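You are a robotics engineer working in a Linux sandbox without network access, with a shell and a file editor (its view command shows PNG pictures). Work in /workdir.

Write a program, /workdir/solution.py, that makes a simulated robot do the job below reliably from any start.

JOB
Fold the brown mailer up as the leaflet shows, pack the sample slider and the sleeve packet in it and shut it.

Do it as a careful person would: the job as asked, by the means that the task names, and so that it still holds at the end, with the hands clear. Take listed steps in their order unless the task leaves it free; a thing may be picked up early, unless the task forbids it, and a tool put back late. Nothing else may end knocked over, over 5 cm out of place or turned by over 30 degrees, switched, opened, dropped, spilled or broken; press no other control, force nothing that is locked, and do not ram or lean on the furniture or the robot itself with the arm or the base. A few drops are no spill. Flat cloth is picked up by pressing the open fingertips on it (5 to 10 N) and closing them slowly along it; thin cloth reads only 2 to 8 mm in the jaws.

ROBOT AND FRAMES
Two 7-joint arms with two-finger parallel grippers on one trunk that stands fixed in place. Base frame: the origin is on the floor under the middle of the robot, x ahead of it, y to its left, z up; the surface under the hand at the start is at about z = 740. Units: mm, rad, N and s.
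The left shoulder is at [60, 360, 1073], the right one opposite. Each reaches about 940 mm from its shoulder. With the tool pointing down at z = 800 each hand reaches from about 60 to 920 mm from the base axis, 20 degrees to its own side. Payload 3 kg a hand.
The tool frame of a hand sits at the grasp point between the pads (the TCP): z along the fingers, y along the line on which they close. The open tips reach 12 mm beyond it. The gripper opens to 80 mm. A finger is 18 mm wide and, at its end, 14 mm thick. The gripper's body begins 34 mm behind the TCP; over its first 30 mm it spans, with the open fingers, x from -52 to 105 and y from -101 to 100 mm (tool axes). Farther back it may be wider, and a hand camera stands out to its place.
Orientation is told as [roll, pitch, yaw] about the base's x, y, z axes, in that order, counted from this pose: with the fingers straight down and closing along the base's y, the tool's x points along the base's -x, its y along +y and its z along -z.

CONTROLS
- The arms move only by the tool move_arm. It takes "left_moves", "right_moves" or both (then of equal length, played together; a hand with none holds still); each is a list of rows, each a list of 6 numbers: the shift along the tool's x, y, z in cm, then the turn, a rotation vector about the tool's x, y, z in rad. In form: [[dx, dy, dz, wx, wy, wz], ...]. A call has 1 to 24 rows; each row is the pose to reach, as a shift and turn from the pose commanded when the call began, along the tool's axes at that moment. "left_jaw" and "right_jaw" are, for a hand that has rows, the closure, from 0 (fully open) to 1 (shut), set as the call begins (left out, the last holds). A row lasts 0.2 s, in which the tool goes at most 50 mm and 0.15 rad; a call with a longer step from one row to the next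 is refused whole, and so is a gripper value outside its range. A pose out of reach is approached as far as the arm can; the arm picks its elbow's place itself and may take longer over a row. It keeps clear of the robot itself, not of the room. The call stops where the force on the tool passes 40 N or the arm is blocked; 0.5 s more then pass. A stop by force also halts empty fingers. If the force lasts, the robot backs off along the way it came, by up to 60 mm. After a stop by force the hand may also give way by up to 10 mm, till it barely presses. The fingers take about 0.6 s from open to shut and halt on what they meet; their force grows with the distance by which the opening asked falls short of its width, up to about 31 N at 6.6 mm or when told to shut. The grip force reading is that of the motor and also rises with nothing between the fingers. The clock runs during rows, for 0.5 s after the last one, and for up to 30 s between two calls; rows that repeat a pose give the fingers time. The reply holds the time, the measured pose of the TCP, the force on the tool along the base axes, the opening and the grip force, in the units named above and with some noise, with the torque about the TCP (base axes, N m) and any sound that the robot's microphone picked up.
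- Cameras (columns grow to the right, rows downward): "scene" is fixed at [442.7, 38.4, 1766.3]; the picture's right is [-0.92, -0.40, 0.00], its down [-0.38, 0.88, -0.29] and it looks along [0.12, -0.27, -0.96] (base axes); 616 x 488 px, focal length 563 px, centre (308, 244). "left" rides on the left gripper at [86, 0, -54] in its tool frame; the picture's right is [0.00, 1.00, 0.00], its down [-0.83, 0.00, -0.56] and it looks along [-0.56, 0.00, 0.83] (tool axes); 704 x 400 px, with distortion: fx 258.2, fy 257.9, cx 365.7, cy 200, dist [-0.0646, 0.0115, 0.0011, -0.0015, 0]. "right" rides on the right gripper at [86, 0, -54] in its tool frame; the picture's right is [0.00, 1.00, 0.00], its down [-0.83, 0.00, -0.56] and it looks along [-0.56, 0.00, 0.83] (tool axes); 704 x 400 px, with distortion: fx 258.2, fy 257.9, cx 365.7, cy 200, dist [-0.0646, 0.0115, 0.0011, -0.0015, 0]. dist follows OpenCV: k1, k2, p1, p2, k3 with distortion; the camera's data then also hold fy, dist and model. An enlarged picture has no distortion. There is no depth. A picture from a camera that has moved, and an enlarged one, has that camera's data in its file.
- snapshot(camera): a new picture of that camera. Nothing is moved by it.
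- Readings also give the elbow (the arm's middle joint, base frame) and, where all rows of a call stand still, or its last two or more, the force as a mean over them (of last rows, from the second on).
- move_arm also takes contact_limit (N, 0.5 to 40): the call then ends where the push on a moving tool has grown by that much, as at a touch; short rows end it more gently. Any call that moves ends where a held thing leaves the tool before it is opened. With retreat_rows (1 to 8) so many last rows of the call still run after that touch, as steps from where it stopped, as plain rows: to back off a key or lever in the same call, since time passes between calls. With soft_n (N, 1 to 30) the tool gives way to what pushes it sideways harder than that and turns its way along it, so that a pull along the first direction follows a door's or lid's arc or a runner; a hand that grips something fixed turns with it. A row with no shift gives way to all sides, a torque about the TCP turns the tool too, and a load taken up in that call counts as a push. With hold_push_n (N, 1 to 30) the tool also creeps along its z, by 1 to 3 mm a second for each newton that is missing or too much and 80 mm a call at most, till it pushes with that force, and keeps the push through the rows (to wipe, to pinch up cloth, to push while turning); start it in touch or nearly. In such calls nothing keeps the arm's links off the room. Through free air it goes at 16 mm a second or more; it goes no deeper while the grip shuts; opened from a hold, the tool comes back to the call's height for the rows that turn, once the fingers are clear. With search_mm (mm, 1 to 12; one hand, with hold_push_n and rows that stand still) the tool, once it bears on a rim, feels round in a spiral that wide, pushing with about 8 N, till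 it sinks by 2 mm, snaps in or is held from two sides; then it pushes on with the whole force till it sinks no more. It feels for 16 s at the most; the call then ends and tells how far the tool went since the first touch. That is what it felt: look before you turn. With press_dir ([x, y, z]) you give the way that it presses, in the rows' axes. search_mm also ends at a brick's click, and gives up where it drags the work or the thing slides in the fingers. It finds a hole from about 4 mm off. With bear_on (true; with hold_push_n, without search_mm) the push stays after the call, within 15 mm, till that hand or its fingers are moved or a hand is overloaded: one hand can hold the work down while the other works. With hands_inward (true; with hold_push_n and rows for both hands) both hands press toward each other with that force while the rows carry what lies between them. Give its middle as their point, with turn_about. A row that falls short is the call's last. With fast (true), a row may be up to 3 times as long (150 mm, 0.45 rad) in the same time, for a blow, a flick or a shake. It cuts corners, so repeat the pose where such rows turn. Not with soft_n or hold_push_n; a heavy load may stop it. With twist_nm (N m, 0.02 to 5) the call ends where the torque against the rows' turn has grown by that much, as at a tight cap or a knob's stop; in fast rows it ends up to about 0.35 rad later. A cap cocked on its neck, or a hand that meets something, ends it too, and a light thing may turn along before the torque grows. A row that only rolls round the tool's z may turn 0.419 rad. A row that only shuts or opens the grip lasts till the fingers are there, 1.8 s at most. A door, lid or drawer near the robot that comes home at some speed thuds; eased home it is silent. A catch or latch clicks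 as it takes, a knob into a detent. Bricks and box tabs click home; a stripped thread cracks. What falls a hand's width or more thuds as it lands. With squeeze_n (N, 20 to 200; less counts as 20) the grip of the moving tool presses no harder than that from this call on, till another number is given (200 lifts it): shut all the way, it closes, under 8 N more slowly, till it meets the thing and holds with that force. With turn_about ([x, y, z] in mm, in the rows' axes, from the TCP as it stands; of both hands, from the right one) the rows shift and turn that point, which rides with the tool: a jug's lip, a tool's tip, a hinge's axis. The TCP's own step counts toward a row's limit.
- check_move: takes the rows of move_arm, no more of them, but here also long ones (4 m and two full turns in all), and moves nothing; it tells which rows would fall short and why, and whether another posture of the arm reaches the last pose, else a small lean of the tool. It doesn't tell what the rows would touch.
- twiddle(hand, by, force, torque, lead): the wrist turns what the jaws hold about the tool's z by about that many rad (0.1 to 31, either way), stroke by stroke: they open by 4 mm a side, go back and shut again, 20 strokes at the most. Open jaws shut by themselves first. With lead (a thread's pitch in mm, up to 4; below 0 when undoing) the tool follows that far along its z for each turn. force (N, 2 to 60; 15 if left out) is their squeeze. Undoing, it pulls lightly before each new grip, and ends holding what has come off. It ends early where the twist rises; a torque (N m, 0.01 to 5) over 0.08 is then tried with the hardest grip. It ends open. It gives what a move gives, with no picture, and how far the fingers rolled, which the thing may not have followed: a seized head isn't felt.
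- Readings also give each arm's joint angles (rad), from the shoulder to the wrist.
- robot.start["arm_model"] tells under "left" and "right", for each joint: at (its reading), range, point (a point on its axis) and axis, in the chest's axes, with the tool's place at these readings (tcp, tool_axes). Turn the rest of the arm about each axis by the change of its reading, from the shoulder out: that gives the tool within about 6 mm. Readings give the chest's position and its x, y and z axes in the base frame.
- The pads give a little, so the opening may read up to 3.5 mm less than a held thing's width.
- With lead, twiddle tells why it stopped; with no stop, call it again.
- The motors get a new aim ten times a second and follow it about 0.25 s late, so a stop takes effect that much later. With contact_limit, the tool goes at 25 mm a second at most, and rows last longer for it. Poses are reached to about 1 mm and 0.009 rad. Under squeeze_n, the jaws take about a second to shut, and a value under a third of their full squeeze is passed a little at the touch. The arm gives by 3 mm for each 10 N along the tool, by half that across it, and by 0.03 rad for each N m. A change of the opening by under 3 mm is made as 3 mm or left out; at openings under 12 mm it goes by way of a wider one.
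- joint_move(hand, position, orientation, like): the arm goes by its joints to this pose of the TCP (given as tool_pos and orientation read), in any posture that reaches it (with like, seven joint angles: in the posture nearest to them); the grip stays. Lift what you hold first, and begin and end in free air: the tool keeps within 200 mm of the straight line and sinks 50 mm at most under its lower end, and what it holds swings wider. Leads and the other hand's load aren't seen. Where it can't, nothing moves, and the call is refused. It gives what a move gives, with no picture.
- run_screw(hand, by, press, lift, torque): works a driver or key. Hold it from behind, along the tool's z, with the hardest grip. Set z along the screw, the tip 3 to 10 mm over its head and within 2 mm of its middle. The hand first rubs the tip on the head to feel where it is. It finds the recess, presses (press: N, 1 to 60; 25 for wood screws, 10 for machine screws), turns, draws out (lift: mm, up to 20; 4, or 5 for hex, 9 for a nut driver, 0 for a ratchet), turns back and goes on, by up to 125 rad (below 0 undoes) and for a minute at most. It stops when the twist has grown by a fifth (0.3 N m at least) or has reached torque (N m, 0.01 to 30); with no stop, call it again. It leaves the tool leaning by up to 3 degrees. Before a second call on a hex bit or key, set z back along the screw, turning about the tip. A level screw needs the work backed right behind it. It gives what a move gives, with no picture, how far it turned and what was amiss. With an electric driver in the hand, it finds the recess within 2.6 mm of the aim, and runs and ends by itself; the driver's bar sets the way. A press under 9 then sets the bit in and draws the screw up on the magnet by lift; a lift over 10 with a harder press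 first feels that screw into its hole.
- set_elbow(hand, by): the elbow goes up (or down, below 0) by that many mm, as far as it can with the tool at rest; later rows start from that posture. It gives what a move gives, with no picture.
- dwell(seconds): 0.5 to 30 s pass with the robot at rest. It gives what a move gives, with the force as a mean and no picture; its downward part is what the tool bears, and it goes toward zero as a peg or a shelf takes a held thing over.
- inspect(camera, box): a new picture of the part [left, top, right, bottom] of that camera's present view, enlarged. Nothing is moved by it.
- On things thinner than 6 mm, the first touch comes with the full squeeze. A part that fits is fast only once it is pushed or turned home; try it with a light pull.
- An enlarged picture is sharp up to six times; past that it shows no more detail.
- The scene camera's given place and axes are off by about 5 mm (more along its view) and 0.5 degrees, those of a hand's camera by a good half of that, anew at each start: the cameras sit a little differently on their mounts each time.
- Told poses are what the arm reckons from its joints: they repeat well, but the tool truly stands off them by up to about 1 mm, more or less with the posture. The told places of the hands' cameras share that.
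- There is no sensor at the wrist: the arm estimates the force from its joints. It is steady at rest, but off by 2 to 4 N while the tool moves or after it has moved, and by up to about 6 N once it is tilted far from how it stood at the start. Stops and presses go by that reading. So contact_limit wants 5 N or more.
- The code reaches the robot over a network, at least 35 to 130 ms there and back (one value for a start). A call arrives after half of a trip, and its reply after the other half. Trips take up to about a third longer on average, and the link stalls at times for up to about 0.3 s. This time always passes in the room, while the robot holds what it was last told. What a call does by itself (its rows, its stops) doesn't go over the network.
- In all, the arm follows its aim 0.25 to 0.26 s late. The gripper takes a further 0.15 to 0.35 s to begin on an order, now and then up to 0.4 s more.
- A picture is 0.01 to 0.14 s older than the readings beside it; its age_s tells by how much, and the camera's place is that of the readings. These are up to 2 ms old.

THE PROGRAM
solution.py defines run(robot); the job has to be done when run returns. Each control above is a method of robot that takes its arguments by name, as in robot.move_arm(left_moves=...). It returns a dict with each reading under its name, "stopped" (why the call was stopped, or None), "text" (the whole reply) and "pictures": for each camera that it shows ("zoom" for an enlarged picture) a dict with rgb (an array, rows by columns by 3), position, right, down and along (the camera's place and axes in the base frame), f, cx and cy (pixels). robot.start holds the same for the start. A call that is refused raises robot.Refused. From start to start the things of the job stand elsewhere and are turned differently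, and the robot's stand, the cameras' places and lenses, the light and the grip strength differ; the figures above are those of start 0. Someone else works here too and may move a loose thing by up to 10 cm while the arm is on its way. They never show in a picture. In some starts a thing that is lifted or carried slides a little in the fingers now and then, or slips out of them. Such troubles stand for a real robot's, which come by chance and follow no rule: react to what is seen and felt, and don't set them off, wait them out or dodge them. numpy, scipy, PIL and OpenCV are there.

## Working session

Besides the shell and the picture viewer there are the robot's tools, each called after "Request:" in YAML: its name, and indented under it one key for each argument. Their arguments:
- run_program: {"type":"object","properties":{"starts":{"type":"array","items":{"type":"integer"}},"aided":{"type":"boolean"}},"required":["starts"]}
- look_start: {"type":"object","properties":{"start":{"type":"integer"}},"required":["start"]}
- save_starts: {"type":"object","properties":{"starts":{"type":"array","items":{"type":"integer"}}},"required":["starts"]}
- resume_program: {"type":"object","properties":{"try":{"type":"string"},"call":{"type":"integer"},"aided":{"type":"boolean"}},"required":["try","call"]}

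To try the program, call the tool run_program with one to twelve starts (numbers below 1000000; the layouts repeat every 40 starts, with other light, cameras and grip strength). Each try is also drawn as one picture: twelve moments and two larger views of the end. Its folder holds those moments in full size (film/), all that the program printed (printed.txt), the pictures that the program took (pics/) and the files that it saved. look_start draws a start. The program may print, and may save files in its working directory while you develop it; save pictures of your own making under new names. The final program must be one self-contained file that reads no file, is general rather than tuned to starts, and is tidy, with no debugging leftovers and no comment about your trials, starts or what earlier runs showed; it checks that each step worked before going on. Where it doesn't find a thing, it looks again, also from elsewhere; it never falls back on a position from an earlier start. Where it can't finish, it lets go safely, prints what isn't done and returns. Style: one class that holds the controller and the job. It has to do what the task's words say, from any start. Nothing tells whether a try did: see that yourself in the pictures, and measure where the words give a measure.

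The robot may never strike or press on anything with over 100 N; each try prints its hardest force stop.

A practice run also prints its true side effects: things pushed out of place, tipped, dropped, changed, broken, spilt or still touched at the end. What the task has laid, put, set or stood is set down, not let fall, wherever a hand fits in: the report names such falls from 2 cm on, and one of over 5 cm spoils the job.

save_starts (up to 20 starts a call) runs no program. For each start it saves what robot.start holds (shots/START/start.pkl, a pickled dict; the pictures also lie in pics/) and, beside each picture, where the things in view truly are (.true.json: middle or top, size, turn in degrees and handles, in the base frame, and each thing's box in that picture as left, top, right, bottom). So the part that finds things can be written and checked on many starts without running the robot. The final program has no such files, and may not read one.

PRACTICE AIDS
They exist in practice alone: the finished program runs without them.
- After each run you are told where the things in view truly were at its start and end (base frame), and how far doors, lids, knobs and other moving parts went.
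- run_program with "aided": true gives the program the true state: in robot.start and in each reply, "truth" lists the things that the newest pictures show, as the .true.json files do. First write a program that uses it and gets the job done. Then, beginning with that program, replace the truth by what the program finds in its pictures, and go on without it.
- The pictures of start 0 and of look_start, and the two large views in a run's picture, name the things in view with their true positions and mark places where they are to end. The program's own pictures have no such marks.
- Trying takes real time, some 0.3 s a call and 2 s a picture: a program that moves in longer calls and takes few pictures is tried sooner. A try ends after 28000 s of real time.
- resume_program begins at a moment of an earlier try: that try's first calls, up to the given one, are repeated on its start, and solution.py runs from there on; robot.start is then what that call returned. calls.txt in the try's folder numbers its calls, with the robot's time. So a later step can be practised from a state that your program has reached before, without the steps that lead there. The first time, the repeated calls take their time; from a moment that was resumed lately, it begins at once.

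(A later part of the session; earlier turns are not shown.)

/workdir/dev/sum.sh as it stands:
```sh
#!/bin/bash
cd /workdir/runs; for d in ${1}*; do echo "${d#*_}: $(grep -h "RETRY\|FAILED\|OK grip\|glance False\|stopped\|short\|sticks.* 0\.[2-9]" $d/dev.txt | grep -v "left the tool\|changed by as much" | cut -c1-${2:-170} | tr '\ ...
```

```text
truly, at the start (base frame, mm): brown mailer middle [494.0, -28.0, 741.0], turned -77.0 degrees; sample slider middle [571.0, 285.0, 749.0], turned 44.0 degrees; brown mailer inside top [498.0, -27.0, 743.0], turned -77.0 degrees; sleeve packet middle [681.0, -280.0, 749.0], turned 118.0 degrees; brown mailer left inner wall middle [450.0, 161.0, 741.0], turned to 0.0 degrees (shut 90.0, open 0.0); brown mailer left back ear middle [550.0, 102.0, 741.0], turned to 0.0 degrees (shut 90.0, open 0.0); brown mailer left wall top middle [458.0, 128.0, 741.0], turned to 0.0 degrees (shut 90.0, open 0.0); brown mailer right inner wall middle [538.0, -217.0, 741.0], turned to 0.0 degrees (shut 90.0, open 0.0); brown mailer right back ear middle [601.0, -120.0, 741.0], turned to 0.0 degrees (shut 90.0, open 0.0); brown mailer left outer wall middle [466.0, 94.0, 741.0], turned to -0.0 degrees (shut 90.0, open 0.0); brown mailer right wall top middle [530.0, -183.0, 741.0], turned to 0.0 degrees (shut 90.0, open 0.0); brown mailer right outer wall middle [522.0, -149.0, 741.0], turned to -0.0 degrees (shut 90.0, open 0.0); brown mailer right lid wing middle [683.0, -92.0, 741.0], turned to 0.0 degrees (shut 90.0, open 0.0); brown mailer left lid wing middle [635.0, 113.0, 741.0], turned to 0.0 degrees (shut 90.0, open 0.0); brown mailer left front ear middle [386.0, 64.0, 741.0], turned to -0.0 degrees (shut 90.0, open 0.0); brown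 mailer back wall middle [577.0, -8.0, 741.0], turned to -0.0 degrees (shut 90.0, open 0.0)
truly, at the end (base frame, mm): brown mailer right wall top middle [400.0, 4.0, 805.0], turned to 87.6 degrees (shut 90.0, open 0.0); brown mailer lid middle [490.0, 3.0, 803.0], turned to 91.0 degrees (shut 90.0, open 0.0); brown mailer front wall middle [490.0, 58.0, 773.0], turned to 89.4 degrees (shut 90.0, open 0.0); brown mailer tuck flap middle [490.0, 55.0, 773.0], turned to 88.6 degrees (shut 90.0, open 0.0); brown mailer back wall middle [490.0, -50.0, 773.0], turned to 90.9 degrees (shut 90.0, open 0.0); brown mailer right lid wing middle [408.0, 2.0, 780.0], turned to 89.0 degrees (shut 90.0, open 0.0); brown mailer right outer wall middle [397.0, 4.0, 773.0], turned to 89.6 degrees (shut 90.0, open 0.0); brown mailer left wall top middle [581.0, 3.0, 805.0], turned to 88.8 degrees (shut 90.0, open 0.0); brown mailer left inner wall middle [577.0, 3.0, 774.0], turned to 90.5 degrees (shut 90.0, open 0.0); brown mailer left outer wall middle [584.0, 3.0, 773.0], turned to 89.6 degrees (shut 90.0, open 0.0)
truly, parts that move: brown mailer left inner wall turns from 90 (shut) to 0 (open) degrees: 0 at the start, 0 to 109.4 on the way, 90.5 at the end; brown mailer left back ear turns from 90 (shut) to 0 (open) degrees: 0 at the start, 0 to 160.2 on the way, 89.5 at the end; brown mailer left wall top turns from 90 (shut) to 0 (open) degrees: 0 at the start, 0 to 99.2 on the way, 88.8 at the end; brown mailer right inner wall turns from 90 (shut) to 0 (open) degrees: 0 at the start, 0 to 110.7 on the way, 91.8 at the end; brown mailer right back ear turns from 90 (shut) to 0 (open) degrees: 0 at the start, -0.1 to 160.2 on the way, 89.5 at the end; brown mailer left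 outer wall turns from 90 (shut) to 0 (open) degrees: -0 at the start, -0 to 90.4 on the way, 89.6 at the end; brown mailer right wall top turns from 90 (shut) to 0 (open) degrees: 0 at the start, 0 to 89.6 on the way, 87.6 at the end; brown mailer right outer wall turns from 90 (shut) to 0 (open) degrees: -0 at the start, -2.5 to 90.4 on the way, 89.6 at the end
OK

start 67: the program ran to its end; ended at 882 s after 464 calls; force stops 0; side effects: none; picture: runs/085_start67/film.png
truly, at the start (base frame, mm): brown mailer middle [490.0, -128.0, 741.0], turned -93.0 degrees; sample slider middle [643.0, 282.0, 749.0], turned -47.0 degrees; brown mailer inside top [494.0, -129.0, 743.0], turned -93.0 degrees; sleeve packet middle [437.0, -466.0, 749.0], turned 171.0 degrees; brown mailer left inner wall middle [499.0, 65.0, 741.0], turned to 0.0 degrees (shut 90.0, open 0.0); brown mailer left wall top middle [497.0, 31.0, 741.0], turned to 0.0 degrees (shut 90.0, open 0.0); brown mailer left outer wall middle [496.0, -4.0, 741.0], turned to -0.0 degrees (shut 90.0, open 0.0); brown mailer left front ear middle [411.0, -11.0, 741.0], turned to -0.0 degrees (shut 90.0, open 0.0); brown mailer right inner wall middle [481.0, -322.0, 741.0], turned to 0.0 degrees (shut 90.0, open 0.0); brown mailer left back ear middle [579.0, -19.0, 741.0], turned to 0.0 degrees (shut 90.0, open 0.0); brown mailer right wall top middle [483.0, -288.0, 741.0], turned to 0.0 degrees (shut 90.0, open 0.0); brown mailer right outer wall middle [484.0, -253.0, 741.0], turned to -0.0 degrees (shut 90.0, open 0.0); brown mailer right back ear middle [569.0, -246.0, 741.0], turned to 0.0 degrees (shut 90.0, open 0.0); brown mailer right front ear middle [401.0, -238.0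, 741.0], turned to -0.0 degrees (shut 90.0, open 0.0); brown mailer front wall middle [405.0, -125.0, 741.0], turned to 0.0 degrees (shut 90.0, open 0.0); brown mailer left lid wing middle [664.0, -31.0, 741.0], turned to 0.0 degrees (shut 90.0, open 0.0)
truly, at the end (base frame, mm): brown mailer right wall top middle [401.0, 2.0, 805.0], turned to 89.1 degrees (shut 90.0, open 0.0); brown mailer lid middle [491.0, 2.0, 802.0], turned to 91.5 degrees (shut 90.0, open 0.0); brown mailer front wall middle [491.0, 57.0, 773.0], turned to 89.4 degrees (shut 90.0, open 0.0); brown mailer tuck flap middle [491.0, 54.0, 772.0], turned to 88.1 degrees (shut 90.0, open 0.0); brown mailer back wall middle [491.0, -51.0, 773.0], turned to 91.0 degrees (shut 90.0, open 0.0); brown mailer right lid wing middle [409.0, 1.0, 779.0], turned to 90.1 degrees (shut 90.0, open 0.0); brown mailer right outer wall middle [397.0, 2.0, 773.0], turned to 89.6 degrees (shut 90.0, open 0.0); brown mailer left wall top middle [581.0, 3.0, 805.0], turned to 89.3 degrees (shut 90.0, open 0.0); brown mailer left inner wall middle [577.0, 3.0, 774.0], turned to 90.0 degrees (shut 90.0, open 0.0); brown mailer left outer wall middle [584.0, 3.0, 773.0], turned to 89.6 degrees (shut 90.0, open 0.0)
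truly, parts that move: brown mailer left inner wall turns from 90 (shut) to 0 (open) degrees: 0 at the start, 0 to 105 on the way, 90 at the end; brown mailer left wall top turns from 90 (shut) to 0 (open) degrees: 0 at the start, 0 to 99 on the way, 89.3 at the end; brown mailer left outer wall turns from 90 (shut) to 0 (open) degrees: -0 at the start, -0 to 90.4 on the way, 89.6 at the end; brown mailer left front ear turns from 90 (shut) to 0 (open) degrees: -0 at the start, -0 to 157.7 on the way, 89.5 at the end; brown mailer right inner wall turns from 90 (shut) to 0 (open) degrees: 0 at the start, 0 to 108.3 on the way, 90.3 at the end; brown mailer left back ear turns from 90 (shut) to 0 (open) degrees: 0 at the start, -0.3 to 160.6 on the way, 89.5 at the end; brown mailer right wall top turns from 90 (shut) to 0 (open) degrees: 0 at the start, 0 to 98.6 on the way, 89.1 at the end; brown mailer right outer wall turns from 90 (shut) to 0 (open) degrees: -0 at the start, -2.4 to 90.4 on the way, 89.6 at the end
Trying again: the packet slipped out of the fingers.
Trying again: the packet slipped out of the fingers.
OK

start 68: the program ran to its end; ended at 856 s after 442 calls; force stops 0; side effects: none; picture: runs/085_start68/film.png
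truly, at the start (base frame, mm): brown mailer middle [520.0, -102.0, 741.0], turned -78.0 degrees; sample slider middle [462.0, 168.0, 749.0], turned 64.0 degrees; brown mailer inside top [524.0, -102.0, 743.0], turned -78.0 degrees; sleeve packet middle [481.0, -377.0, 749.0], turned -139.0 degrees; brown mailer left inner wall middle [480.0, 88.0, 741.0], turned to 0.0 degrees (shut 90.0, open 0.0); brown mailer left wall top middle [487.0, 54.0, 741.0], turned to 0.0 degrees (shut 90.0, open 0.0); brown mailer left outer wall middle [494.0, 20.0, 741.0], turned to -0.0 degrees (shut 90.0, open 0.0); brown mailer left back ear middle [579.0, 26.0, 741.0], turned to 0.0 degrees (shut 90.0, open 0.0); brown mailer right inner wall middle [559.0, -292.0, 741.0], turned to 0.0 degrees (shut 90.0, open 0.0); brown mailer right wall top middle [552.0, -259.0, 741.0], turned to 0.0 degrees (shut 90.0, open 0.0); brown mailer left lid wing middle [664.0, 35.0, 741.0], turned to 0.0 degrees (shut 90.0, open 0.0); brown mailer left front ear middle [414.0, -8.0, 741.0], turned to -0.0 degrees (shut 90.0, open 0.0); brown mailer right front ear middle [460.0, -231.0, 741.0], turned to -0.0 degrees (shut 90.0, open 0.0); brown mailer right outer wall middle [545.0, -225.0, 741.0], turned to -0.0 degrees (shut 90.0, open 0.0); brown mailer back wall middle [603.0, -85.0, 741.0], turned to -0.0 degrees (shut 90.0, open 0.0); brown mailer right back ear middle [625.0, -197.0, 741.0], turned to 0.0 degrees (shut 90.0, open 0.0)
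truly, at the end (base frame, mm): brown mailer right wall top middle [400.0, 3.0, 805.0], turned to 89.0 degrees (shut 90.0, open 0.0); brown mailer lid middle [491.0, 2.0, 803.0], turned to 91.1 degrees (shut 90.0, open 0.0); brown mailer front wall middle [491.0, 57.0, 773.0], turned to 89.5 degrees (shut 90.0, open 0.0); brown mailer tuck flap middle [491.0, 54.0, 773.0], turned to 88.5 degrees (shut 90.0, open 0.0); brown mailer back wall middle [490.0, -51.0, 773.0], turned to 90.9 degrees (shut 90.0, open 0.0); brown mailer right lid wing middle [409.0, 2.0, 779.0], turned to 90.0 degrees (shut 90.0, open 0.0); brown mailer right outer wall middle [397.0, 3.0, 773.0], turned to 89.6 degrees (shut 90.0, open 0.0); brown mailer left wall top middle [581.0, 3.0, 805.0], turned to 88.9 degrees (shut 90.0, open 0.0); brown mailer left inner wall middle [577.0, 3.0, 774.0], turned to 90.4 degrees (shut 90.0, open 0.0); brown mailer left outer wall middle [584.0, 3.0, 773.0], turned to 89.6 degrees (shut 90.0, open 0.0)
truly, parts that move: brown mailer left inner wall turns from 90 (shut) to 0 (open) degrees: 0 at the start, 0 to 107 on the way, 90.4 at the end; brown mailer left wall top turns from 90 (shut) to 0 (open) degrees: 0 at the start, 0 to 99.3 on the way, 88.9 at the end; brown mailer left outer wall turns from 90 (shut) to 0 (open) degrees: -0 at the start, -0 to 90.4 on the way, 89.6 at the end; brown mailer left back ear turns from 90 (shut) to 0 (open) degrees: 0 at the start, 0 to 161 on the way, 89.5 at the end; brown mailer right inner wall turns from 90 (shut) to 0 (open) degrees: 0 at the start, 0 to 107.9 on the way, 90.4 at the end; brown mailer right wall top turns from 90 (shut) to 0 (open) degrees: 0 at the start, 0 to 98.9 on the way, 89 at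 the end; brown mailer left lid wing turns from 90 (shut) to 0 (open) degrees: 0 at the start, 0 to 158.4 on the way, 90.8 at the end; brown mailer left front ear turns from 90 (shut) to 0 (open) degrees: -0 at the start, -0 to 157.1 on the way, 89.5 at the end
OK

start 69: the program ran to its end; ended at 816 s after 394 calls; force stops 4, the hardest at 56 N; side effects: sample box front is still touched; sample box right inner is still touched; picture: runs/085_start69/film.png
truly, at the start (base frame, mm): brown mailer middle [541.0, -106.0, 741.0], turned -61.0 degrees; sample slider middle [526.0, 282.0, 749.0], turned 151.0 degrees; brown mailer inside top [544.0, -104.0, 743.0], turned -61.0 degrees; sleeve packet middle [671.0, -377.0, 749.0], turned -68.0 degrees; brown mailer right front ear middle [523.0, -246.0, 741.0], turned to -0.0 degrees (shut 90.0, open 0.0); brown mailer right outer wall middle [602.0, -215.0, 741.0], turned to -0.0 degrees (shut 90.0, open 0.0); brown mailer front wall middle [466.0, -148.0, 741.0], turned to 0.0 degrees (shut 90.0, open 0.0); brown mailer right wall top middle [619.0, -245.0, 741.0], turned to 0.0 degrees (shut 90.0, open 0.0); brown mailer right inner wall middle [636.0, -275.0, 741.0], turned to 0.0 degrees (shut 90.0, open 0.0); brown mailer left lid wing middle [637.0, 69.0, 741.0], turned to 0.0 degrees (shut 90.0, open 0.0); brown mailer left back ear middle [558.0, 34.0, 741.0], turned to 0.0 degrees (shut 90.0, open 0.0); brown mailer right back ear middle [670.0, -164.0, 741.0], turned to 0.0 degrees (shut 90.0, open 0.0); brown mailer left front ear middle [411.0, -48.0, 741.0], turned to -0.0 degrees (shut 90.0, open 0.0); brown mailer back wall middle [615.0, -64.0, 741.0], turned to -0.0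 degrees (shut 90.0, open 0.0); brown mailer left inner wall middle [445.0, 63.0, 741.0], turned to 0.0 degrees (shut 90.0, open 0.0); brown mailer left wall top middle [462.0, 33.0, 741.0], turned to 0.0 degrees (shut 90.0, open 0.0)
truly, at the end (base frame, mm): brown mailer middle [433.0, -8.0, 741.0], turned -90.0 degrees; sample slider middle [495.0, 269.0, 749.0], turned 119.0 degrees; brown mailer inside top [437.0, -8.0, 743.0], turned -90.0 degrees; sleeve packet middle [671.0, -377.0, 749.0], turned -68.0 degrees; brown mailer left front ear middle [403.0, 82.0, 772.0], turned to 89.9 degrees (shut 90.0, open 0.0); brown mailer right front ear middle [403.0, -98.0, 772.0], turned to 88.6 degrees (shut 90.0, open 0.0); brown mailer right inner wall middle [434.0, -105.0, 804.0], turned to 79.2 degrees (shut 90.0, open 0.0); brown mailer front wall middle [379.0, -8.0, 773.0], turned to 89.1 degrees (shut 90.0, open 0.0); brown mailer left outer wall middle [433.0, 117.0, 742.0], turned to 0.4 degrees (shut 90.0, open 0.0); brown mailer right wall top middle [434.0, -136.0, 797.0], turned to 37.7 degrees (shut 90.0, open 0.0); brown mailer right outer wall middle [434.0, -119.0, 768.0], turned to 55.9 degrees (shut 90.0, open 0.0); brown mailer left back ear middle [470.0, 86.0, 775.0], turned to 80.0 degrees (shut 90.0, open 0.0); brown mailer right back ear middle [470.0, -93.0, 775.0], turned to 101.4 degrees (shut 90.0, open 0.0); brown mailer left wall top middle [433.0, 152.0, 742.0], turned to -0.1 degrees (shut 90.0, open 0.0); brown mailer back wall middle [493.0, -8.0, 773.0], turned to 79.4 degrees (shut 90.0, open 0.0); brown mailer left inner wall middle [433.0, 186.0, 742.0], turned to -0.1 degrees (shut 90.0, open 0.0)
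truly, parts that move: brown mailer right front ear turns from 90 (shut) to 0 (open) degrees: -0 at the start, -0 to 155.9 on the way, 88.6 at the end; brown mailer right outer wall turns from 90 (shut) to 0 (open) degrees: -0 at the start, -2.5 to 90.1 on the way, 55.9 at the end; brown mailer front wall turns from 90 (shut) to 0 (open) degrees: 0 at the start, -3.4 to 98 on the way, 89.1 at the end; brown mailer right wall top turns from 90 (shut) to 0 (open) degrees: 0 at the start, 0 to 75.1 on the way, 37.7 at the end; brown mailer right inner wall turns from 90 (shut) to 0 (open) degrees: 0 at the start, 0 to 113.3 on the way, 79.2 at the end; brown mailer left lid wing turns from 90 (shut) to 0 (open) degrees: 0 at the start, -0.4 to 0.3 on the way, -0.3 at the end; brown mailer left back ear turns from 90 (shut) to 0 (open) degrees: 0 at the start, -0.6 to 160.3 on the way, 80 at the end; brown mailer right back ear turns from 90 (shut) to 0 (open) degrees: 0 at the start, -0.1 to 160.3 on the way, 101.4 at the end
Trying again: the right wall's tabs did not click home.
Trying again: stopped in row 9 (right hand): the force on the tool passed its limit at 56 N (the readings are from after the stop); the commanded pose is now the measured one.
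Trying again: stopped in row 9 (right hand): the force on the tool passed its limit at 54 N (the readings are from after the stop); the commanded pose is now the measured one.
Trying again: stopped in row 9 (right hand): the force on the tool passed its limit at 52 N (the readings are from after the stop); the commanded pose is now the measured one.
FAILED Setback('stopped in row 9 (right hand): the force on the tool passed its limit at 52 N (the readings are from after the stop); the commanded pose is now the measured one') at roll_side:1046 > s

start 70: the program ran to its end; ended at 879 s after 437 calls; force stops 0; side effects: none; picture: runs/085_start70/film.png
truly, at the start (base frame, mm): brown mailer middle [625.0, -62.0, 741.0], turned -146.0 degrees; sample slider middle [696.0, 232.0, 749.0], turned 172.0 degrees; brown mailer inside top [627.0, -66.0, 743.0], turned -146.0 degrees; sleeve packet middle [465.0, -323.0, 749.0], turned 146.0 degrees; brown mailer right lid wing middle [633.0, -262.0, 741.0], turned to 0.0 degrees (shut 90.0, open 0.0); brown mailer right back ear middle [578.0, -196.0, 741.0], turned to 0.0 degrees (shut 90.0, open 0.0); brown mailer lid middle [720.0, -203.0, 741.0], turned to -0.0 degrees (shut 90.0, open 0.0); brown mailer tuck flap middle [765.0, -269.0, 741.0], turned to -0.0 degrees (shut 90.0, open 0.0); brown mailer right inner wall middle [464.0, -171.0, 741.0], turned to 0.0 degrees (shut 90.0, open 0.0); brown mailer right wall top middle [493.0, -152.0, 741.0], turned to 0.0 degrees (shut 90.0, open 0.0); brown mailer right outer wall middle [522.0, -132.0, 741.0], turned to -0.0 degrees (shut 90.0, open 0.0); brown mailer back wall middle [673.0, -133.0, 741.0], turned to -0.0 degrees (shut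 90.0, open 0.0); brown mailer left front ear middle [672.0, 71.0, 741.0], turned to -0.0 degrees (shut 90.0, open 0.0); brown mailer front wall middle [578.0, 8.0, 741.0], turned to 0.0 degrees (shut 90.0, open 0.0); brown mailer right front ear middle [484.0, -56.0, 741.0], turned to -0.0 degrees (shut 90.0, open 0.0); brown mailer left lid wing middle [807.0, -144.0, 741.0], turned to 0.0 degrees (shut 90.0, open 0.0)
truly, at the end (base frame, mm): brown mailer middle [491.0, 2.0, 741.0], turned -180.0 degrees; brown mailer right wall top middle [400.0, 2.0, 805.0], turned to 87.2 degrees (shut 90.0, open 0.0); brown mailer lid middle [491.0, 2.0, 803.0], turned to 91.0 degrees (shut 90.0, open 0.0); brown mailer front wall middle [490.0, 56.0, 773.0], turned to 89.4 degrees (shut 90.0, open 0.0); brown mailer tuck flap middle [490.0, 53.0, 773.0], turned to 88.6 degrees (shut 90.0, open 0.0); brown mailer back wall middle [491.0, -51.0, 773.0], turned to 90.9 degrees (shut 90.0, open 0.0); brown mailer right lid wing middle [409.0, 1.0, 780.0], turned to 90.8 degrees (shut 90.0, open 0.0); brown mailer right inner wall middle [404.0, 2.0, 774.0], turned to 92.2 degrees (shut 90.0, open 0.0); brown mailer right outer wall middle [397.0, 2.0, 773.0], turned to 89.6 degrees (shut 90.0, open 0.0); brown mailer left wall top middle [581.0, 3.0, 805.0], turned to 88.4 degrees (shut 90.0, open 0.0); brown mailer left inner wall middle [577.0, 3.0, 774.0], turned to 90.9 degrees (shut 90.0, open 0.0); brown mailer left outer wall middle [584.0, 3.0, 773.0], turned to 89.6 degrees (shut 90.0, open 0.0)
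truly, parts that move: brown mailer right lid wing turns from 90 (shut) to 0 (open) degrees: 0 at the start, -1.3 to 159.5 on the way, 90.8 at the end; brown mailer right back ear turns from 90 (shut) to 0 (open) degrees: 0 at the start, -0.3 to 159.9 on the way, 89.5 at the end; brown mailer lid turns from 90 (shut) to 0 (open) degrees: -0 at the start, -4.5 to 91 on the way, 91 at the end; brown mailer tuck flap turns from 90 (shut) to 0 (open) degrees: -0 at the start, -0 to 106.7 on the way, 88.6 at the end; brown mailer right inner wall turns from 90 (shut) to 0 (open) degrees: 0 at the start, 0 to 111.5 on the way, 92.2 at the end; brown mailer right wall top turns from 90 (shut) to 0 (open) degrees: 0 at the start, 0 to 89.3 on the way, 87.2 at the end; brown mailer right outer wall turns from 90 (shut) to 0 (open) degrees: -0 at the start, -2.6 to 90.4 on the way, 89.6 at the end; brown mailer back wall turns from 90 (shut) to 0 (open) degrees: -0 at the start, -0 to 137.6 on the way, 90.9 at the end
OK

start 71: the program ran to its end; ended at 865 s after 434 calls; force stops 0; side effects: none; picture: runs/085_start71/film.png
truly, at the start (base frame, mm): brown mailer middle [534.0, -54.0, 741.0], turned 52.0 degrees; sample slider middle [502.0, 413.0, 749.0], turned -6.0 degrees; brown mailer inside top [531.0, -52.0, 743.0], turned 52.0 degrees; sleeve packet middle [712.0, -256.0, 749.0], turned -139.0 degrees; brown mailer right lid wing middle [466.0, 133.0, 741.0], turned to 0.0 degrees (shut 90.0, open 0.0); brown mailer right back ear middle [539.0, 87.0, 741.0], turned to 0.0 degrees (shut 90.0, open 0.0); brown mailer left inner wall middle [413.0, -206.0, 741.0], turned to 0.0 degrees (shut 90.0, open 0.0); brown mailer left wall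 top middle [434.0, -180.0, 741.0], turned to 0.0 degrees (shut 90.0, open 0.0); brown mailer left front ear middle [529.0, -196.0, 741.0], turned to -0.0 degrees (shut 90.0, open 0.0); brown mailer left outer wall middle [456.0, -152.0, 741.0], turned to -0.0 degrees (shut 90.0, open 0.0); brown mailer tuck flap middle [338.0, 101.0, 741.0], turned to -0.0 degrees (shut 90.0, open 0.0); brown mailer lid middle [401.0, 51.0, 741.0], turned to -0.0 degrees (shut 90.0, open 0.0); brown mailer right wall top middle [633.0, 71.0, 741.0], turned to 0.0 degrees (shut 90.0, open 0.0); brown mailer right inner wall middle [654.0, 98.0, 741.0], turned to 0.0 degrees (shut 90.0, open 0.0); brown mailer back wall middle [467.0, -1.0, 741.0], turned to -0.0 degrees (shut 90.0, open 0.0); brown mailer left back ear middle [397.0, -91.0, 741.0], turned to 0.0 degrees (shut 90.0, open 0.0)
truly, at the end (base frame, mm): brown mailer right wall top middle [401.0, 4.0, 805.0], turned to 88.2 degrees (shut 90.0, open 0.0); brown mailer lid middle [491.0, 4.0, 802.0], turned to 91.5 degrees (shut 90.0, open 0.0); brown mailer front wall middle [491.0, 59.0, 773.0], turned to 89.5 degrees (shut 90.0, open 0.0); brown mailer tuck flap middle [491.0, 56.0, 772.0], turned to 88.1 degrees (shut 90.0, open 0.0); brown mailer back wall middle [492.0, -49.0, 773.0], turned to 90.9 degrees (shut 90.0, open 0.0); brown mailer right lid wing middle [409.0, 3.0, 779.0], turned to 90.2 degrees (shut 90.0, open 0.0); brown mailer right outer wall middle [398.0, 4.0, 773.0], turned to 89.6 degrees (shut 90.0, open 0.0); brown mailer left wall top middle [581.0, 6.0, 805.0], turned to 89.1 degrees (shut 90.0, open 0.0); brown mailer left inner wall middle [578.0, 6.0, 774.0], turned to 90.2 degrees (shut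 90.0, open 0.0); brown mailer left outer wall middle [585.0, 6.0, 773.0], turned to 89.6 degrees (shut 90.0, open 0.0)
truly, parts that move: brown mailer right lid wing turns from 90 (shut) to 0 (open) degrees: 0 at the start, -1.4 to 157 on the way, 90.2 at the end; brown mailer right back ear turns from 90 (shut) to 0 (open) degrees: 0 at the start, -0.2 to 159.7 on the way, 89.5 at the end; brown mailer left inner wall turns from 90 (shut) to 0 (open) degrees: 0 at the start, 0 to 108.4 on the way, 90.2 at the end; brown mailer left wall top turns from 90 (shut) to 0 (open) degrees: 0 at the start, 0 to 99.3 on the way, 89.1 at the end; brown mailer left front ear turns from 90 (shut) to 0 (open) degrees: -0 at the start, -0 to 157.1 on the way, 89.5 at the end; brown mailer left outer wall turns from 90 (shut) to 0 (open) degrees: -0 at the start, -0.1 to 90.4 on the way, 89.6 at the end; brown mailer tuck flap turns from 90 (shut) to 0 (open) degrees: -0 at the start, -0 to 104.7 on the way, 88.1 at the end; brown mailer lid turns from 90 (shut) to 0 (open) degrees: -0 at the start, -4.1 to 91.5 on the way, 91.5 at the end
OK

start 72: the program ran to its end; ended at 842 s after 438 calls; force stops 0; side effects: none; picture: runs/085_start72/film.png
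truly, at the start (base frame, mm): brown mailer middle [473.0, -6.0, 741.0], turned -79.0 degrees; sample slider middle [587.0, 191.0, 749.0], turned -146.0 degrees; brown mailer inside top [477.0, -5.0, 743.0], turned -79.0 degrees; sleeve packet middle [578.0, -285.0, 749.0], turned -130.0 degrees; brown mailer left back ear middle [533.0, 122.0, 741.0], turned to 0.0 degrees (shut 90.0, open 0.0); brown mailer left lid wing middle [619.0, 131.0, 741.0], turned to 0.0 degrees (shut 90.0, open 0.0); brown mailer right inner wall middle [511.0, -196.0, 741.0], turned to 0.0 degrees (shut 90.0, open 0.0); brown mailer left inner wall middle [435.0, 184.0, 741.0], turned to 0.0 degrees (shut 90.0, open 0.0); brown mailer right wall top middle [505.0, -163.0, 741.0], turned to 0.0 degrees (shut 90.0, open 0.0); brown mailer left wall top middle [441.0, 151.0, 741.0], turned to 0.0 degrees (shut 90.0, open 0.0); brown mailer left outer wall middle [448.0, 117.0, 741.0], turned to -0.0 degrees (shut 90.0, open 0.0); brown mailer right outer wall middle [498.0, -129.0, 741.0], turned to -0.0 degrees (shut 90.0, open 0.0); brown mailer right front ear middle [413.0, -134.0, 741.0], turned to -0.0 degrees (shut 90.0, open 0.0); brown mailer lid middle [639.0, 28.0, 741.0], turned to -0.0 degrees (shut 90.0, open 0.0); brown mailer back wall middle [557.0, 11.0, 741.0], turned to -0.0 degrees (shut 90.0, open 0.0); brown mailer right back ear middle [578.0, -101.0, 741.0], turned to 0.0 degrees (shut 90.0, open 0.0)
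truly, at the end (base frame, mm): brown mailer right wall top middle [400.0, 3.0, 805.0], turned to 88.8 degrees (shut 90.0, open 0.0); brown mailer lid middle [490.0, 2.0, 803.0], turned to 91.3 degrees (shut 90.0, open 0.0); brown mailer front wall middle [490.0, 57.0, 773.0], turned to 89.6 degrees (shut 90.0, open 0.0); brown mailer tuck flap middle [490.0, 54.0, 773.0], turned to 88.2 degrees (shut 90.0, open 0.0); brown mailer back wall middle [490.0, -51.0, 773.0], turned to 90.7 degrees (shut 90.0, open 0.0); brown mailer right lid wing middle [408.0, 1.0, 779.0], turned to 89.0 degrees (shut 90.0, open 0.0); brown mailer right outer wall middle [397.0, 2.0, 773.0], turned to 89.6 degrees (shut 90.0, open 0.0); brown mailer left wall top middle [580.0, 4.0, 805.0], turned to 88.7 degrees (shut 90.0, open 0.0); brown mailer left inner wall middle [577.0, 4.0, 774.0], turned to 90.7 degrees (shut 90.0, open 0.0); brown mailer left outer wall middle [584.0, 4.0, 773.0], turned to 89.6 degrees (shut 90.0, open 0.0)
truly, parts that move: brown mailer left back ear turns from 90 (shut) to 0 (open) degrees: 0 at the start, -0.2 to 159 on the way, 89.5 at the end; brown mailer left lid wing turns from 90 (shut) to 0 (open) degrees: 0 at the start, 0 to 158.9 on the way, 90.3 at the end; brown mailer right inner wall turns from 90 (shut) to 0 (open) degrees: 0 at the start, 0 to 110.6 on the way, 90.6 at the end; brown mailer left inner wall turns from 90 (shut) to 0 (open) degrees: 0 at the start, 0 to 109.6 on the way, 90.7 at the end; brown mailer right wall top turns from 90 (shut) to 0 (open) degrees: 0 at the start, 0 to 99.1 on the way, 88.8 at the end; brown mailer left wall top turns from 90 (shut) to 0 (open) degrees: 0 at the start, 0 to 99.2 on the way, 88.7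 at the end; brown mailer left outer wall turns from 90 (shut) to 0 (open) degrees: -0 at the start, -0 to 90.4 on the way, 89.6 at the end; brown mailer right outer wall turns from 90 (shut) to 0 (open) degrees: -0 at the start, -2.3 to 90.4 on the way, 89.6 at the end
OK

start 73: the program ran to its end; ended at 907 s after 473 calls; force stops 0; side effects: none; picture: runs/085_start73/film.png
truly, at the start (base frame, mm): brown mailer middle [580.0, -64.0, 741.0], turned -65.0 degrees; sample slider middle [539.0, 181.0, 749.0], turned -41.0 degrees; brown mailer inside top [583.0, -62.0, 743.0], turned -65.0 degrees; sleeve packet middle [627.0, -509.0, 749.0], turned 118.0 degrees; brown mailer left lid wing middle [690.0, 103.0, 741.0], turned to 0.0 degrees (shut 90.0, open 0.0); brown mailer left back ear middle [608.0, 74.0, 741.0], turned to 0.0 degrees (shut 90.0, open 0.0); brown mailer lid middle [733.0, 7.0, 741.0], turned to -0.0 degrees (shut 90.0, open 0.0); brown mailer back wall middle [657.0, -28.0, 741.0], turned to -0.0 degrees (shut 90.0, open 0.0); brown mailer tuck flap middle [806.0, 41.0, 741.0], turned to -0.0 degrees (shut 90.0, open 0.0); brown mailer left outer wall middle [527.0, 49.0, 741.0], turned to -0.0 degrees (shut 90.0, open 0.0); brown mailer left wall top middle [513.0, 81.0, 741.0], turned to 0.0 degrees (shut 90.0, open 0.0); brown mailer left inner wall middle [498.0, 112.0, 741.0], turned to 0.0 degrees (shut 90.0, open 0.0); brown mailer right inner wall middle [661.0, -240.0, 741.0], turned to 0.0 degrees (shut 90.0, open 0.0); brown mailer right wall top middle [647.0, -209.0, 741.0], turned to 0.0 degrees (shut 90.0, open 0.0); brown mailer right front ear middle [551.0, -203.0, 741.0], turned to -0.0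 degrees (shut 90.0, open 0.0); brown mailer right lid wing middle [778.0, -88.0, 741.0], turned to 0.0 degrees (shut 90.0, open 0.0)
truly, at the end (base frame, mm): brown mailer right wall top middle [398.0, 4.0, 805.0], turned to 86.9 degrees (shut 90.0, open 0.0); brown mailer lid middle [488.0, 4.0, 802.0], turned to 91.5 degrees (shut 90.0, open 0.0); brown mailer front wall middle [488.0, 58.0, 773.0], turned to 89.5 degrees (shut 90.0, open 0.0); brown mailer tuck flap middle [488.0, 55.0, 772.0], turned to 88.1 degrees (shut 90.0, open 0.0); brown mailer back wall middle [488.0, -49.0, 773.0], turned to 90.9 degrees (shut 90.0, open 0.0); brown mailer right lid wing middle [407.0, 2.0, 779.0], turned to 90.7 degrees (shut 90.0, open 0.0); brown mailer right inner wall middle [402.0, 4.0, 774.0], turned to 92.4 degrees (shut 90.0, open 0.0); brown mailer right outer wall middle [395.0, 4.0, 773.0], turned to 89.6 degrees (shut 90.0, open 0.0); brown mailer left wall top middle [578.0, 5.0, 805.0], turned to 88.8 degrees (shut 90.0, open 0.0); brown mailer left inner wall middle [575.0, 5.0, 774.0], turned to 90.5 degrees (shut 90.0, open 0.0); brown mailer left outer wall middle [582.0, 5.0, 773.0], turned to 89.6 degrees (shut 90.0, open 0.0)
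truly, parts that move: brown mailer left lid wing turns from 90 (shut) to 0 (open) degrees: 0 at the start, -0.2 to 158.1 on the way, 90.6 at the end; brown mailer left back ear turns from 90 (shut) to 0 (open) degrees: 0 at the start, -0.3 to 160.2 on the way, 89.5 at the end; brown mailer lid turns from 90 (shut) to 0 (open) degrees: -0 at the start, -4.2 to 91.5 on the way, 91.5 at the end; brown mailer back wall turns from 90 (shut) to 0 (open) degrees: -0 at the start, -0 to 137.5 on the way, 90.9 at the end; brown mailer tuck flap turns from 90 (shut) to 0 (open) degrees: -0 at the start, -0 to 106.9 on the way, 88.1 at the end; brown mailer left outer wall turns from 90 (shut) to 0 (open) degrees: -0 at the start, -0 to 90.4 on the way, 89.6 at the end; brown mailer left wall top turns from 90 (shut) to 0 (open) degrees: 0 at the start, 0 to 99.2 on the way, 88.8 at the end; brown mailer left inner wall turns from 90 (shut) to 0 (open) degrees: 0 at the start, 0 to 106.4 on the way, 90.5 at the end
Trying again: the right wall's tabs did not click home.
OK

start 74: the program ran to its end; ended at 896 s after 474 calls; force stops 0; side effects: none; picture: runs/085_start74/film.png
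truly, at the start (base frame, mm): brown mailer middle [567.0, -36.0, 741.0], turned -87.0 degrees; sample slider middle [520.0, 292.0, 749.0], turned -168.0 degrees; brown mailer inside top [571.0, -36.0, 743.0], turned -87.0 degrees; sleeve packet middle [500.0, -381.0, 749.0], turned 179.0 degrees; brown mailer right inner wall middle [578.0, -230.0, 741.0], turned to 0.0 degrees (shut 90.0, open 0.0); brown mailer right wall top middle [576.0, -196.0, 741.0], turned to 0.0 degrees (shut 90.0, open 0.0); brown mailer right outer wall middle [574.0, -161.0, 741.0], turned to -0.0 degrees (shut 90.0, open 0.0); brown mailer right front ear middle [489.0, -154.0, 741.0], turned to -0.0 degrees (shut 90.0, open 0.0); brown mailer left inner wall middle [556.0, 158.0, 741.0], turned to 0.0 degrees (shut 90.0, open 0.0); brown mailer right back ear middle [657.0, -145.0, 741.0], turned to 0.0 degrees (shut 90.0, open 0.0); brown mailer left wall top middle [558.0, 124.0, 741.0], turned to 0.0 degrees (shut 90.0, open 0.0); brown mailer left outer wall middle [560.0, 89.0, 741.0], turned to -0.0 degrees (shut 90.0, open 0.0); brown mailer left back ear middle [644.0, 82.0, 741.0], turned to 0.0 degrees (shut 90.0, open 0.0); brown mailer left front ear middle [476.0, 73.0, 741.0], turned to -0.0 degrees (shut 90.0, open 0.0); brown mailer right lid wing middle [742.0, -131.0, 741.0], turned to 0.0 degrees (shut 90.0, open 0.0); brown mailer left lid wing middle [730.0, 79.0, 741.0], turned to 0.0 degrees (shut 90.0, open 0.0)
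truly, at the end (base frame, mm): brown mailer right wall top middle [400.0, 5.0, 805.0], turned to 88.5 degrees (shut 90.0, open 0.0); brown mailer lid middle [490.0, 4.0, 802.0], turned to 91.3 degrees (shut 90.0, open 0.0); brown mailer front wall middle [490.0, 59.0, 773.0], turned to 89.4 degrees (shut 90.0, open 0.0); brown mailer tuck flap middle [490.0, 56.0, 772.0], turned to 88.3 degrees (shut 90.0, open 0.0); brown mailer back wall middle [491.0, -49.0, 773.0], turned to 90.9 degrees (shut 90.0, open 0.0); brown mailer right lid wing middle [409.0, 3.0, 779.0], turned to 90.7 degrees (shut 90.0, open 0.0); brown mailer right outer wall middle [397.0, 5.0, 773.0], turned to 89.6 degrees (shut 90.0, open 0.0); brown mailer left wall top middle [581.0, 5.0, 805.0], turned to 88.6 degrees (shut 90.0, open 0.0); brown mailer left inner wall middle [577.0, 5.0, 774.0], turned to 90.7 degrees (shut 90.0, open 0.0); brown mailer left outer wall middle [584.0, 5.0, 773.0], turned to 89.6 degrees (shut 90.0, open 0.0)
truly, parts that move: brown mailer right inner wall turns from 90 (shut) to 0 (open) degrees: 0 at the start, 0 to 109.3 on the way, 90.8 at the end; brown mailer right wall top turns from 90 (shut) to 0 (open) degrees: 0 at the start, 0 to 98.5 on the way, 88.5 at the end; brown mailer right outer wall turns from 90 (shut) to 0 (open) degrees: -0 at the start, -2.6 to 90.4 on the way, 89.6 at the end; brown mailer right front ear turns from 90 (shut) to 0 (open) degrees: -0 at the start, -0.2 to 156.1 on the way, 89.5 at the end; brown mailer left inner wall turns from 90 (shut) to 0 (open) degrees: 0 at the start, 0 to 107.4 on the way, 90.7 at the end; brown mailer right back ear turns from 90 (shut) to 0 (open) degrees: 0 at the start, -0.2 to 159.8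 on the way, 89.5 at the end; brown mailer left wall top turns from 90 (shut) to 0 (open) degrees: 0 at the start, 0 to 99.1 on the way, 88.6 at the end; brown mailer left outer wall turns from 90 (shut) to 0 (open) degrees: -0 at the start, -0 to 90.4 on the way, 89.6 at the end
Trying again: the packet slipped out of the fingers.
OK
```

```bash
cd /workdir; dev/sum.sh 085 140
```

```text
start63: #422 t829 OK grip 31.8 edge 290.0| clicks@#194 #249  tuck=88 lid=92 back=91 S[-36, 3, 11, -90] P[34, 5, 11, -90]
start64: #435 t849 OK grip 37.5 edge 293.0| clicks@#195 #253  back=91 lid=91 tuck=88 S[-35, 3, 11, -89] P[34, 2, 11, -89]
start65: #114 t211   ! stopped in row 1 (left hand): the force on the tool passed its limit at 40 N (the readings are from after the stop); the comma|#322 t627 RETRY Setback('the slider slipped out of the fingers') at pack:743 > carry:734 true-est(-0.8 0.8 z1 0.4) |#486 t942 OK grip 42.8 edge 440.0| clicks@#232 #290  back=91 lid=91 tuck=89 S[-35, 3, 11, -90] P[34, 2, 11, -90]
start66: #423 t842 OK grip 30.7 edge 339.0| clicks@#195 #250  back=91 lid=91 tuck=89 S[-35, 2, 11, -90] P[35, 0, 11, -90]
start67: #293 t566 RETRY Setback('the packet slipped out of the fingers') at pack:744 > carry:734 true-est(-0.5 -0.6 z1 0.2) |#322 t607 RETRY Setback('the packet slipped out of the fingers') at pack:744 > carry:734 true-est(-1.4 -0.4 z1 -0.3) |#464 t882 OK grip 36.0 edge 342.0| clicks@#182 #236  back=91 lid=92 tuck=88 S[-32, 1, 11, -90] P[34, 1, 11, -90]
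start68: #442 t856 OK grip 31.1 edge 338.0| clicks@#209 #267  back=91 lid=91 tuck=88 S[-33, 2, 11, -90] P[35, 1, 11, -90]
start69: #206 t431 RETRY Setback("the right wall's tabs did not click home") at roll_side:1062 true-est(0.1 0.3 z2 -0.6) Router=52 front=92 Rtop=42 R|#253 t526   ! stopped in row 9 (right hand): the force on the tool passed its limit at 56 N (the readings are from after the stop); the comm|#253 t526 RETRY Setback('stopped in row 9 (right hand): the force on the tool passed its limit at 56 N (the readings are from after the stop|#300 t621   ! stopped in row 9 (right hand): the force on the tool passed its limit at 54 N (the readings are from after the stop); the comm|#300 t621 RETRY Setback('stopped in row 9 (right hand): the force on the tool passed its limit at 54 N (the readings are from after the stop|#347 t719   ! stopped in row 9 (right hand): the force on the tool passed its limit at 52 N (the readings are from after the stop); the comm|#347 t719 RETRY Setback('stopped in row 9 (right hand): the force on the tool passed its limit at 52 N (the readings are from after the stop|#394 t816   ! stopped in row 9 (right hand): the force on the tool passed its limit at 52 N (the readings are from after the stop); the comm|#394 t816 RETRY Setback('stopped in row 9 (right hand): the force on the tool passed its limit at 52 N (the readings are from after the stop|#394 t816 FAILED Setback('stopped in row 9 (right hand): the force on the tool passed its limit at 52 N (the readings are from after the sto| clicks@#206  
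start70: #14 t29   ! left hand out of reach, approached as far as the arm can: row 15 (row 15: the arm is stretched; short by 10.0 mm and 0.0 rad)|#437 t879 OK grip 37.8 edge 390.0| clicks@#211 #265  lid=91 tuck=89 back=91 S[-35, 3, 11, -89] P[35, 3, 11, -90]
start71: #434 t864 OK grip 28.8 edge 339.0| clicks@#206 #261  tuck=88 lid=92 back=91 S[-37, 4, 11, -89] P[34, 4, 11, -89]
start72: #438 t842 OK grip 30.6 edge 287.0| clicks@#208 #266  lid=91 back=91 tuck=88 S[-35, 2, 11, -89] P[35, 2, 11, -89]
start73: #218 t440 RETRY Setback("the right wall's tabs did not click home") at roll_side:1062 true-est(2.4 -0.9 z2 -0.1) back=88 Rinner=68 Rtop=42 R|#473 t907 OK grip 37.7 edge 388.0| clicks@#218 #239 #294  lid=92 back=91 tuck=88 S[-36, 1, 11, -89] P[34, 3, 11, -89]
start74: #332 t622 RETRY Setback('the packet slipped out of the fingers') at pack:744 > carry:734 true-est(-0.8 0.2 z1 0.0) |#474 t896 OK grip 38.6 edge 394.0| clicks@#221 #275  lid=91 tuck=88 S[-35, 1, 11, -90] P[34, 1, 11, -90]
```

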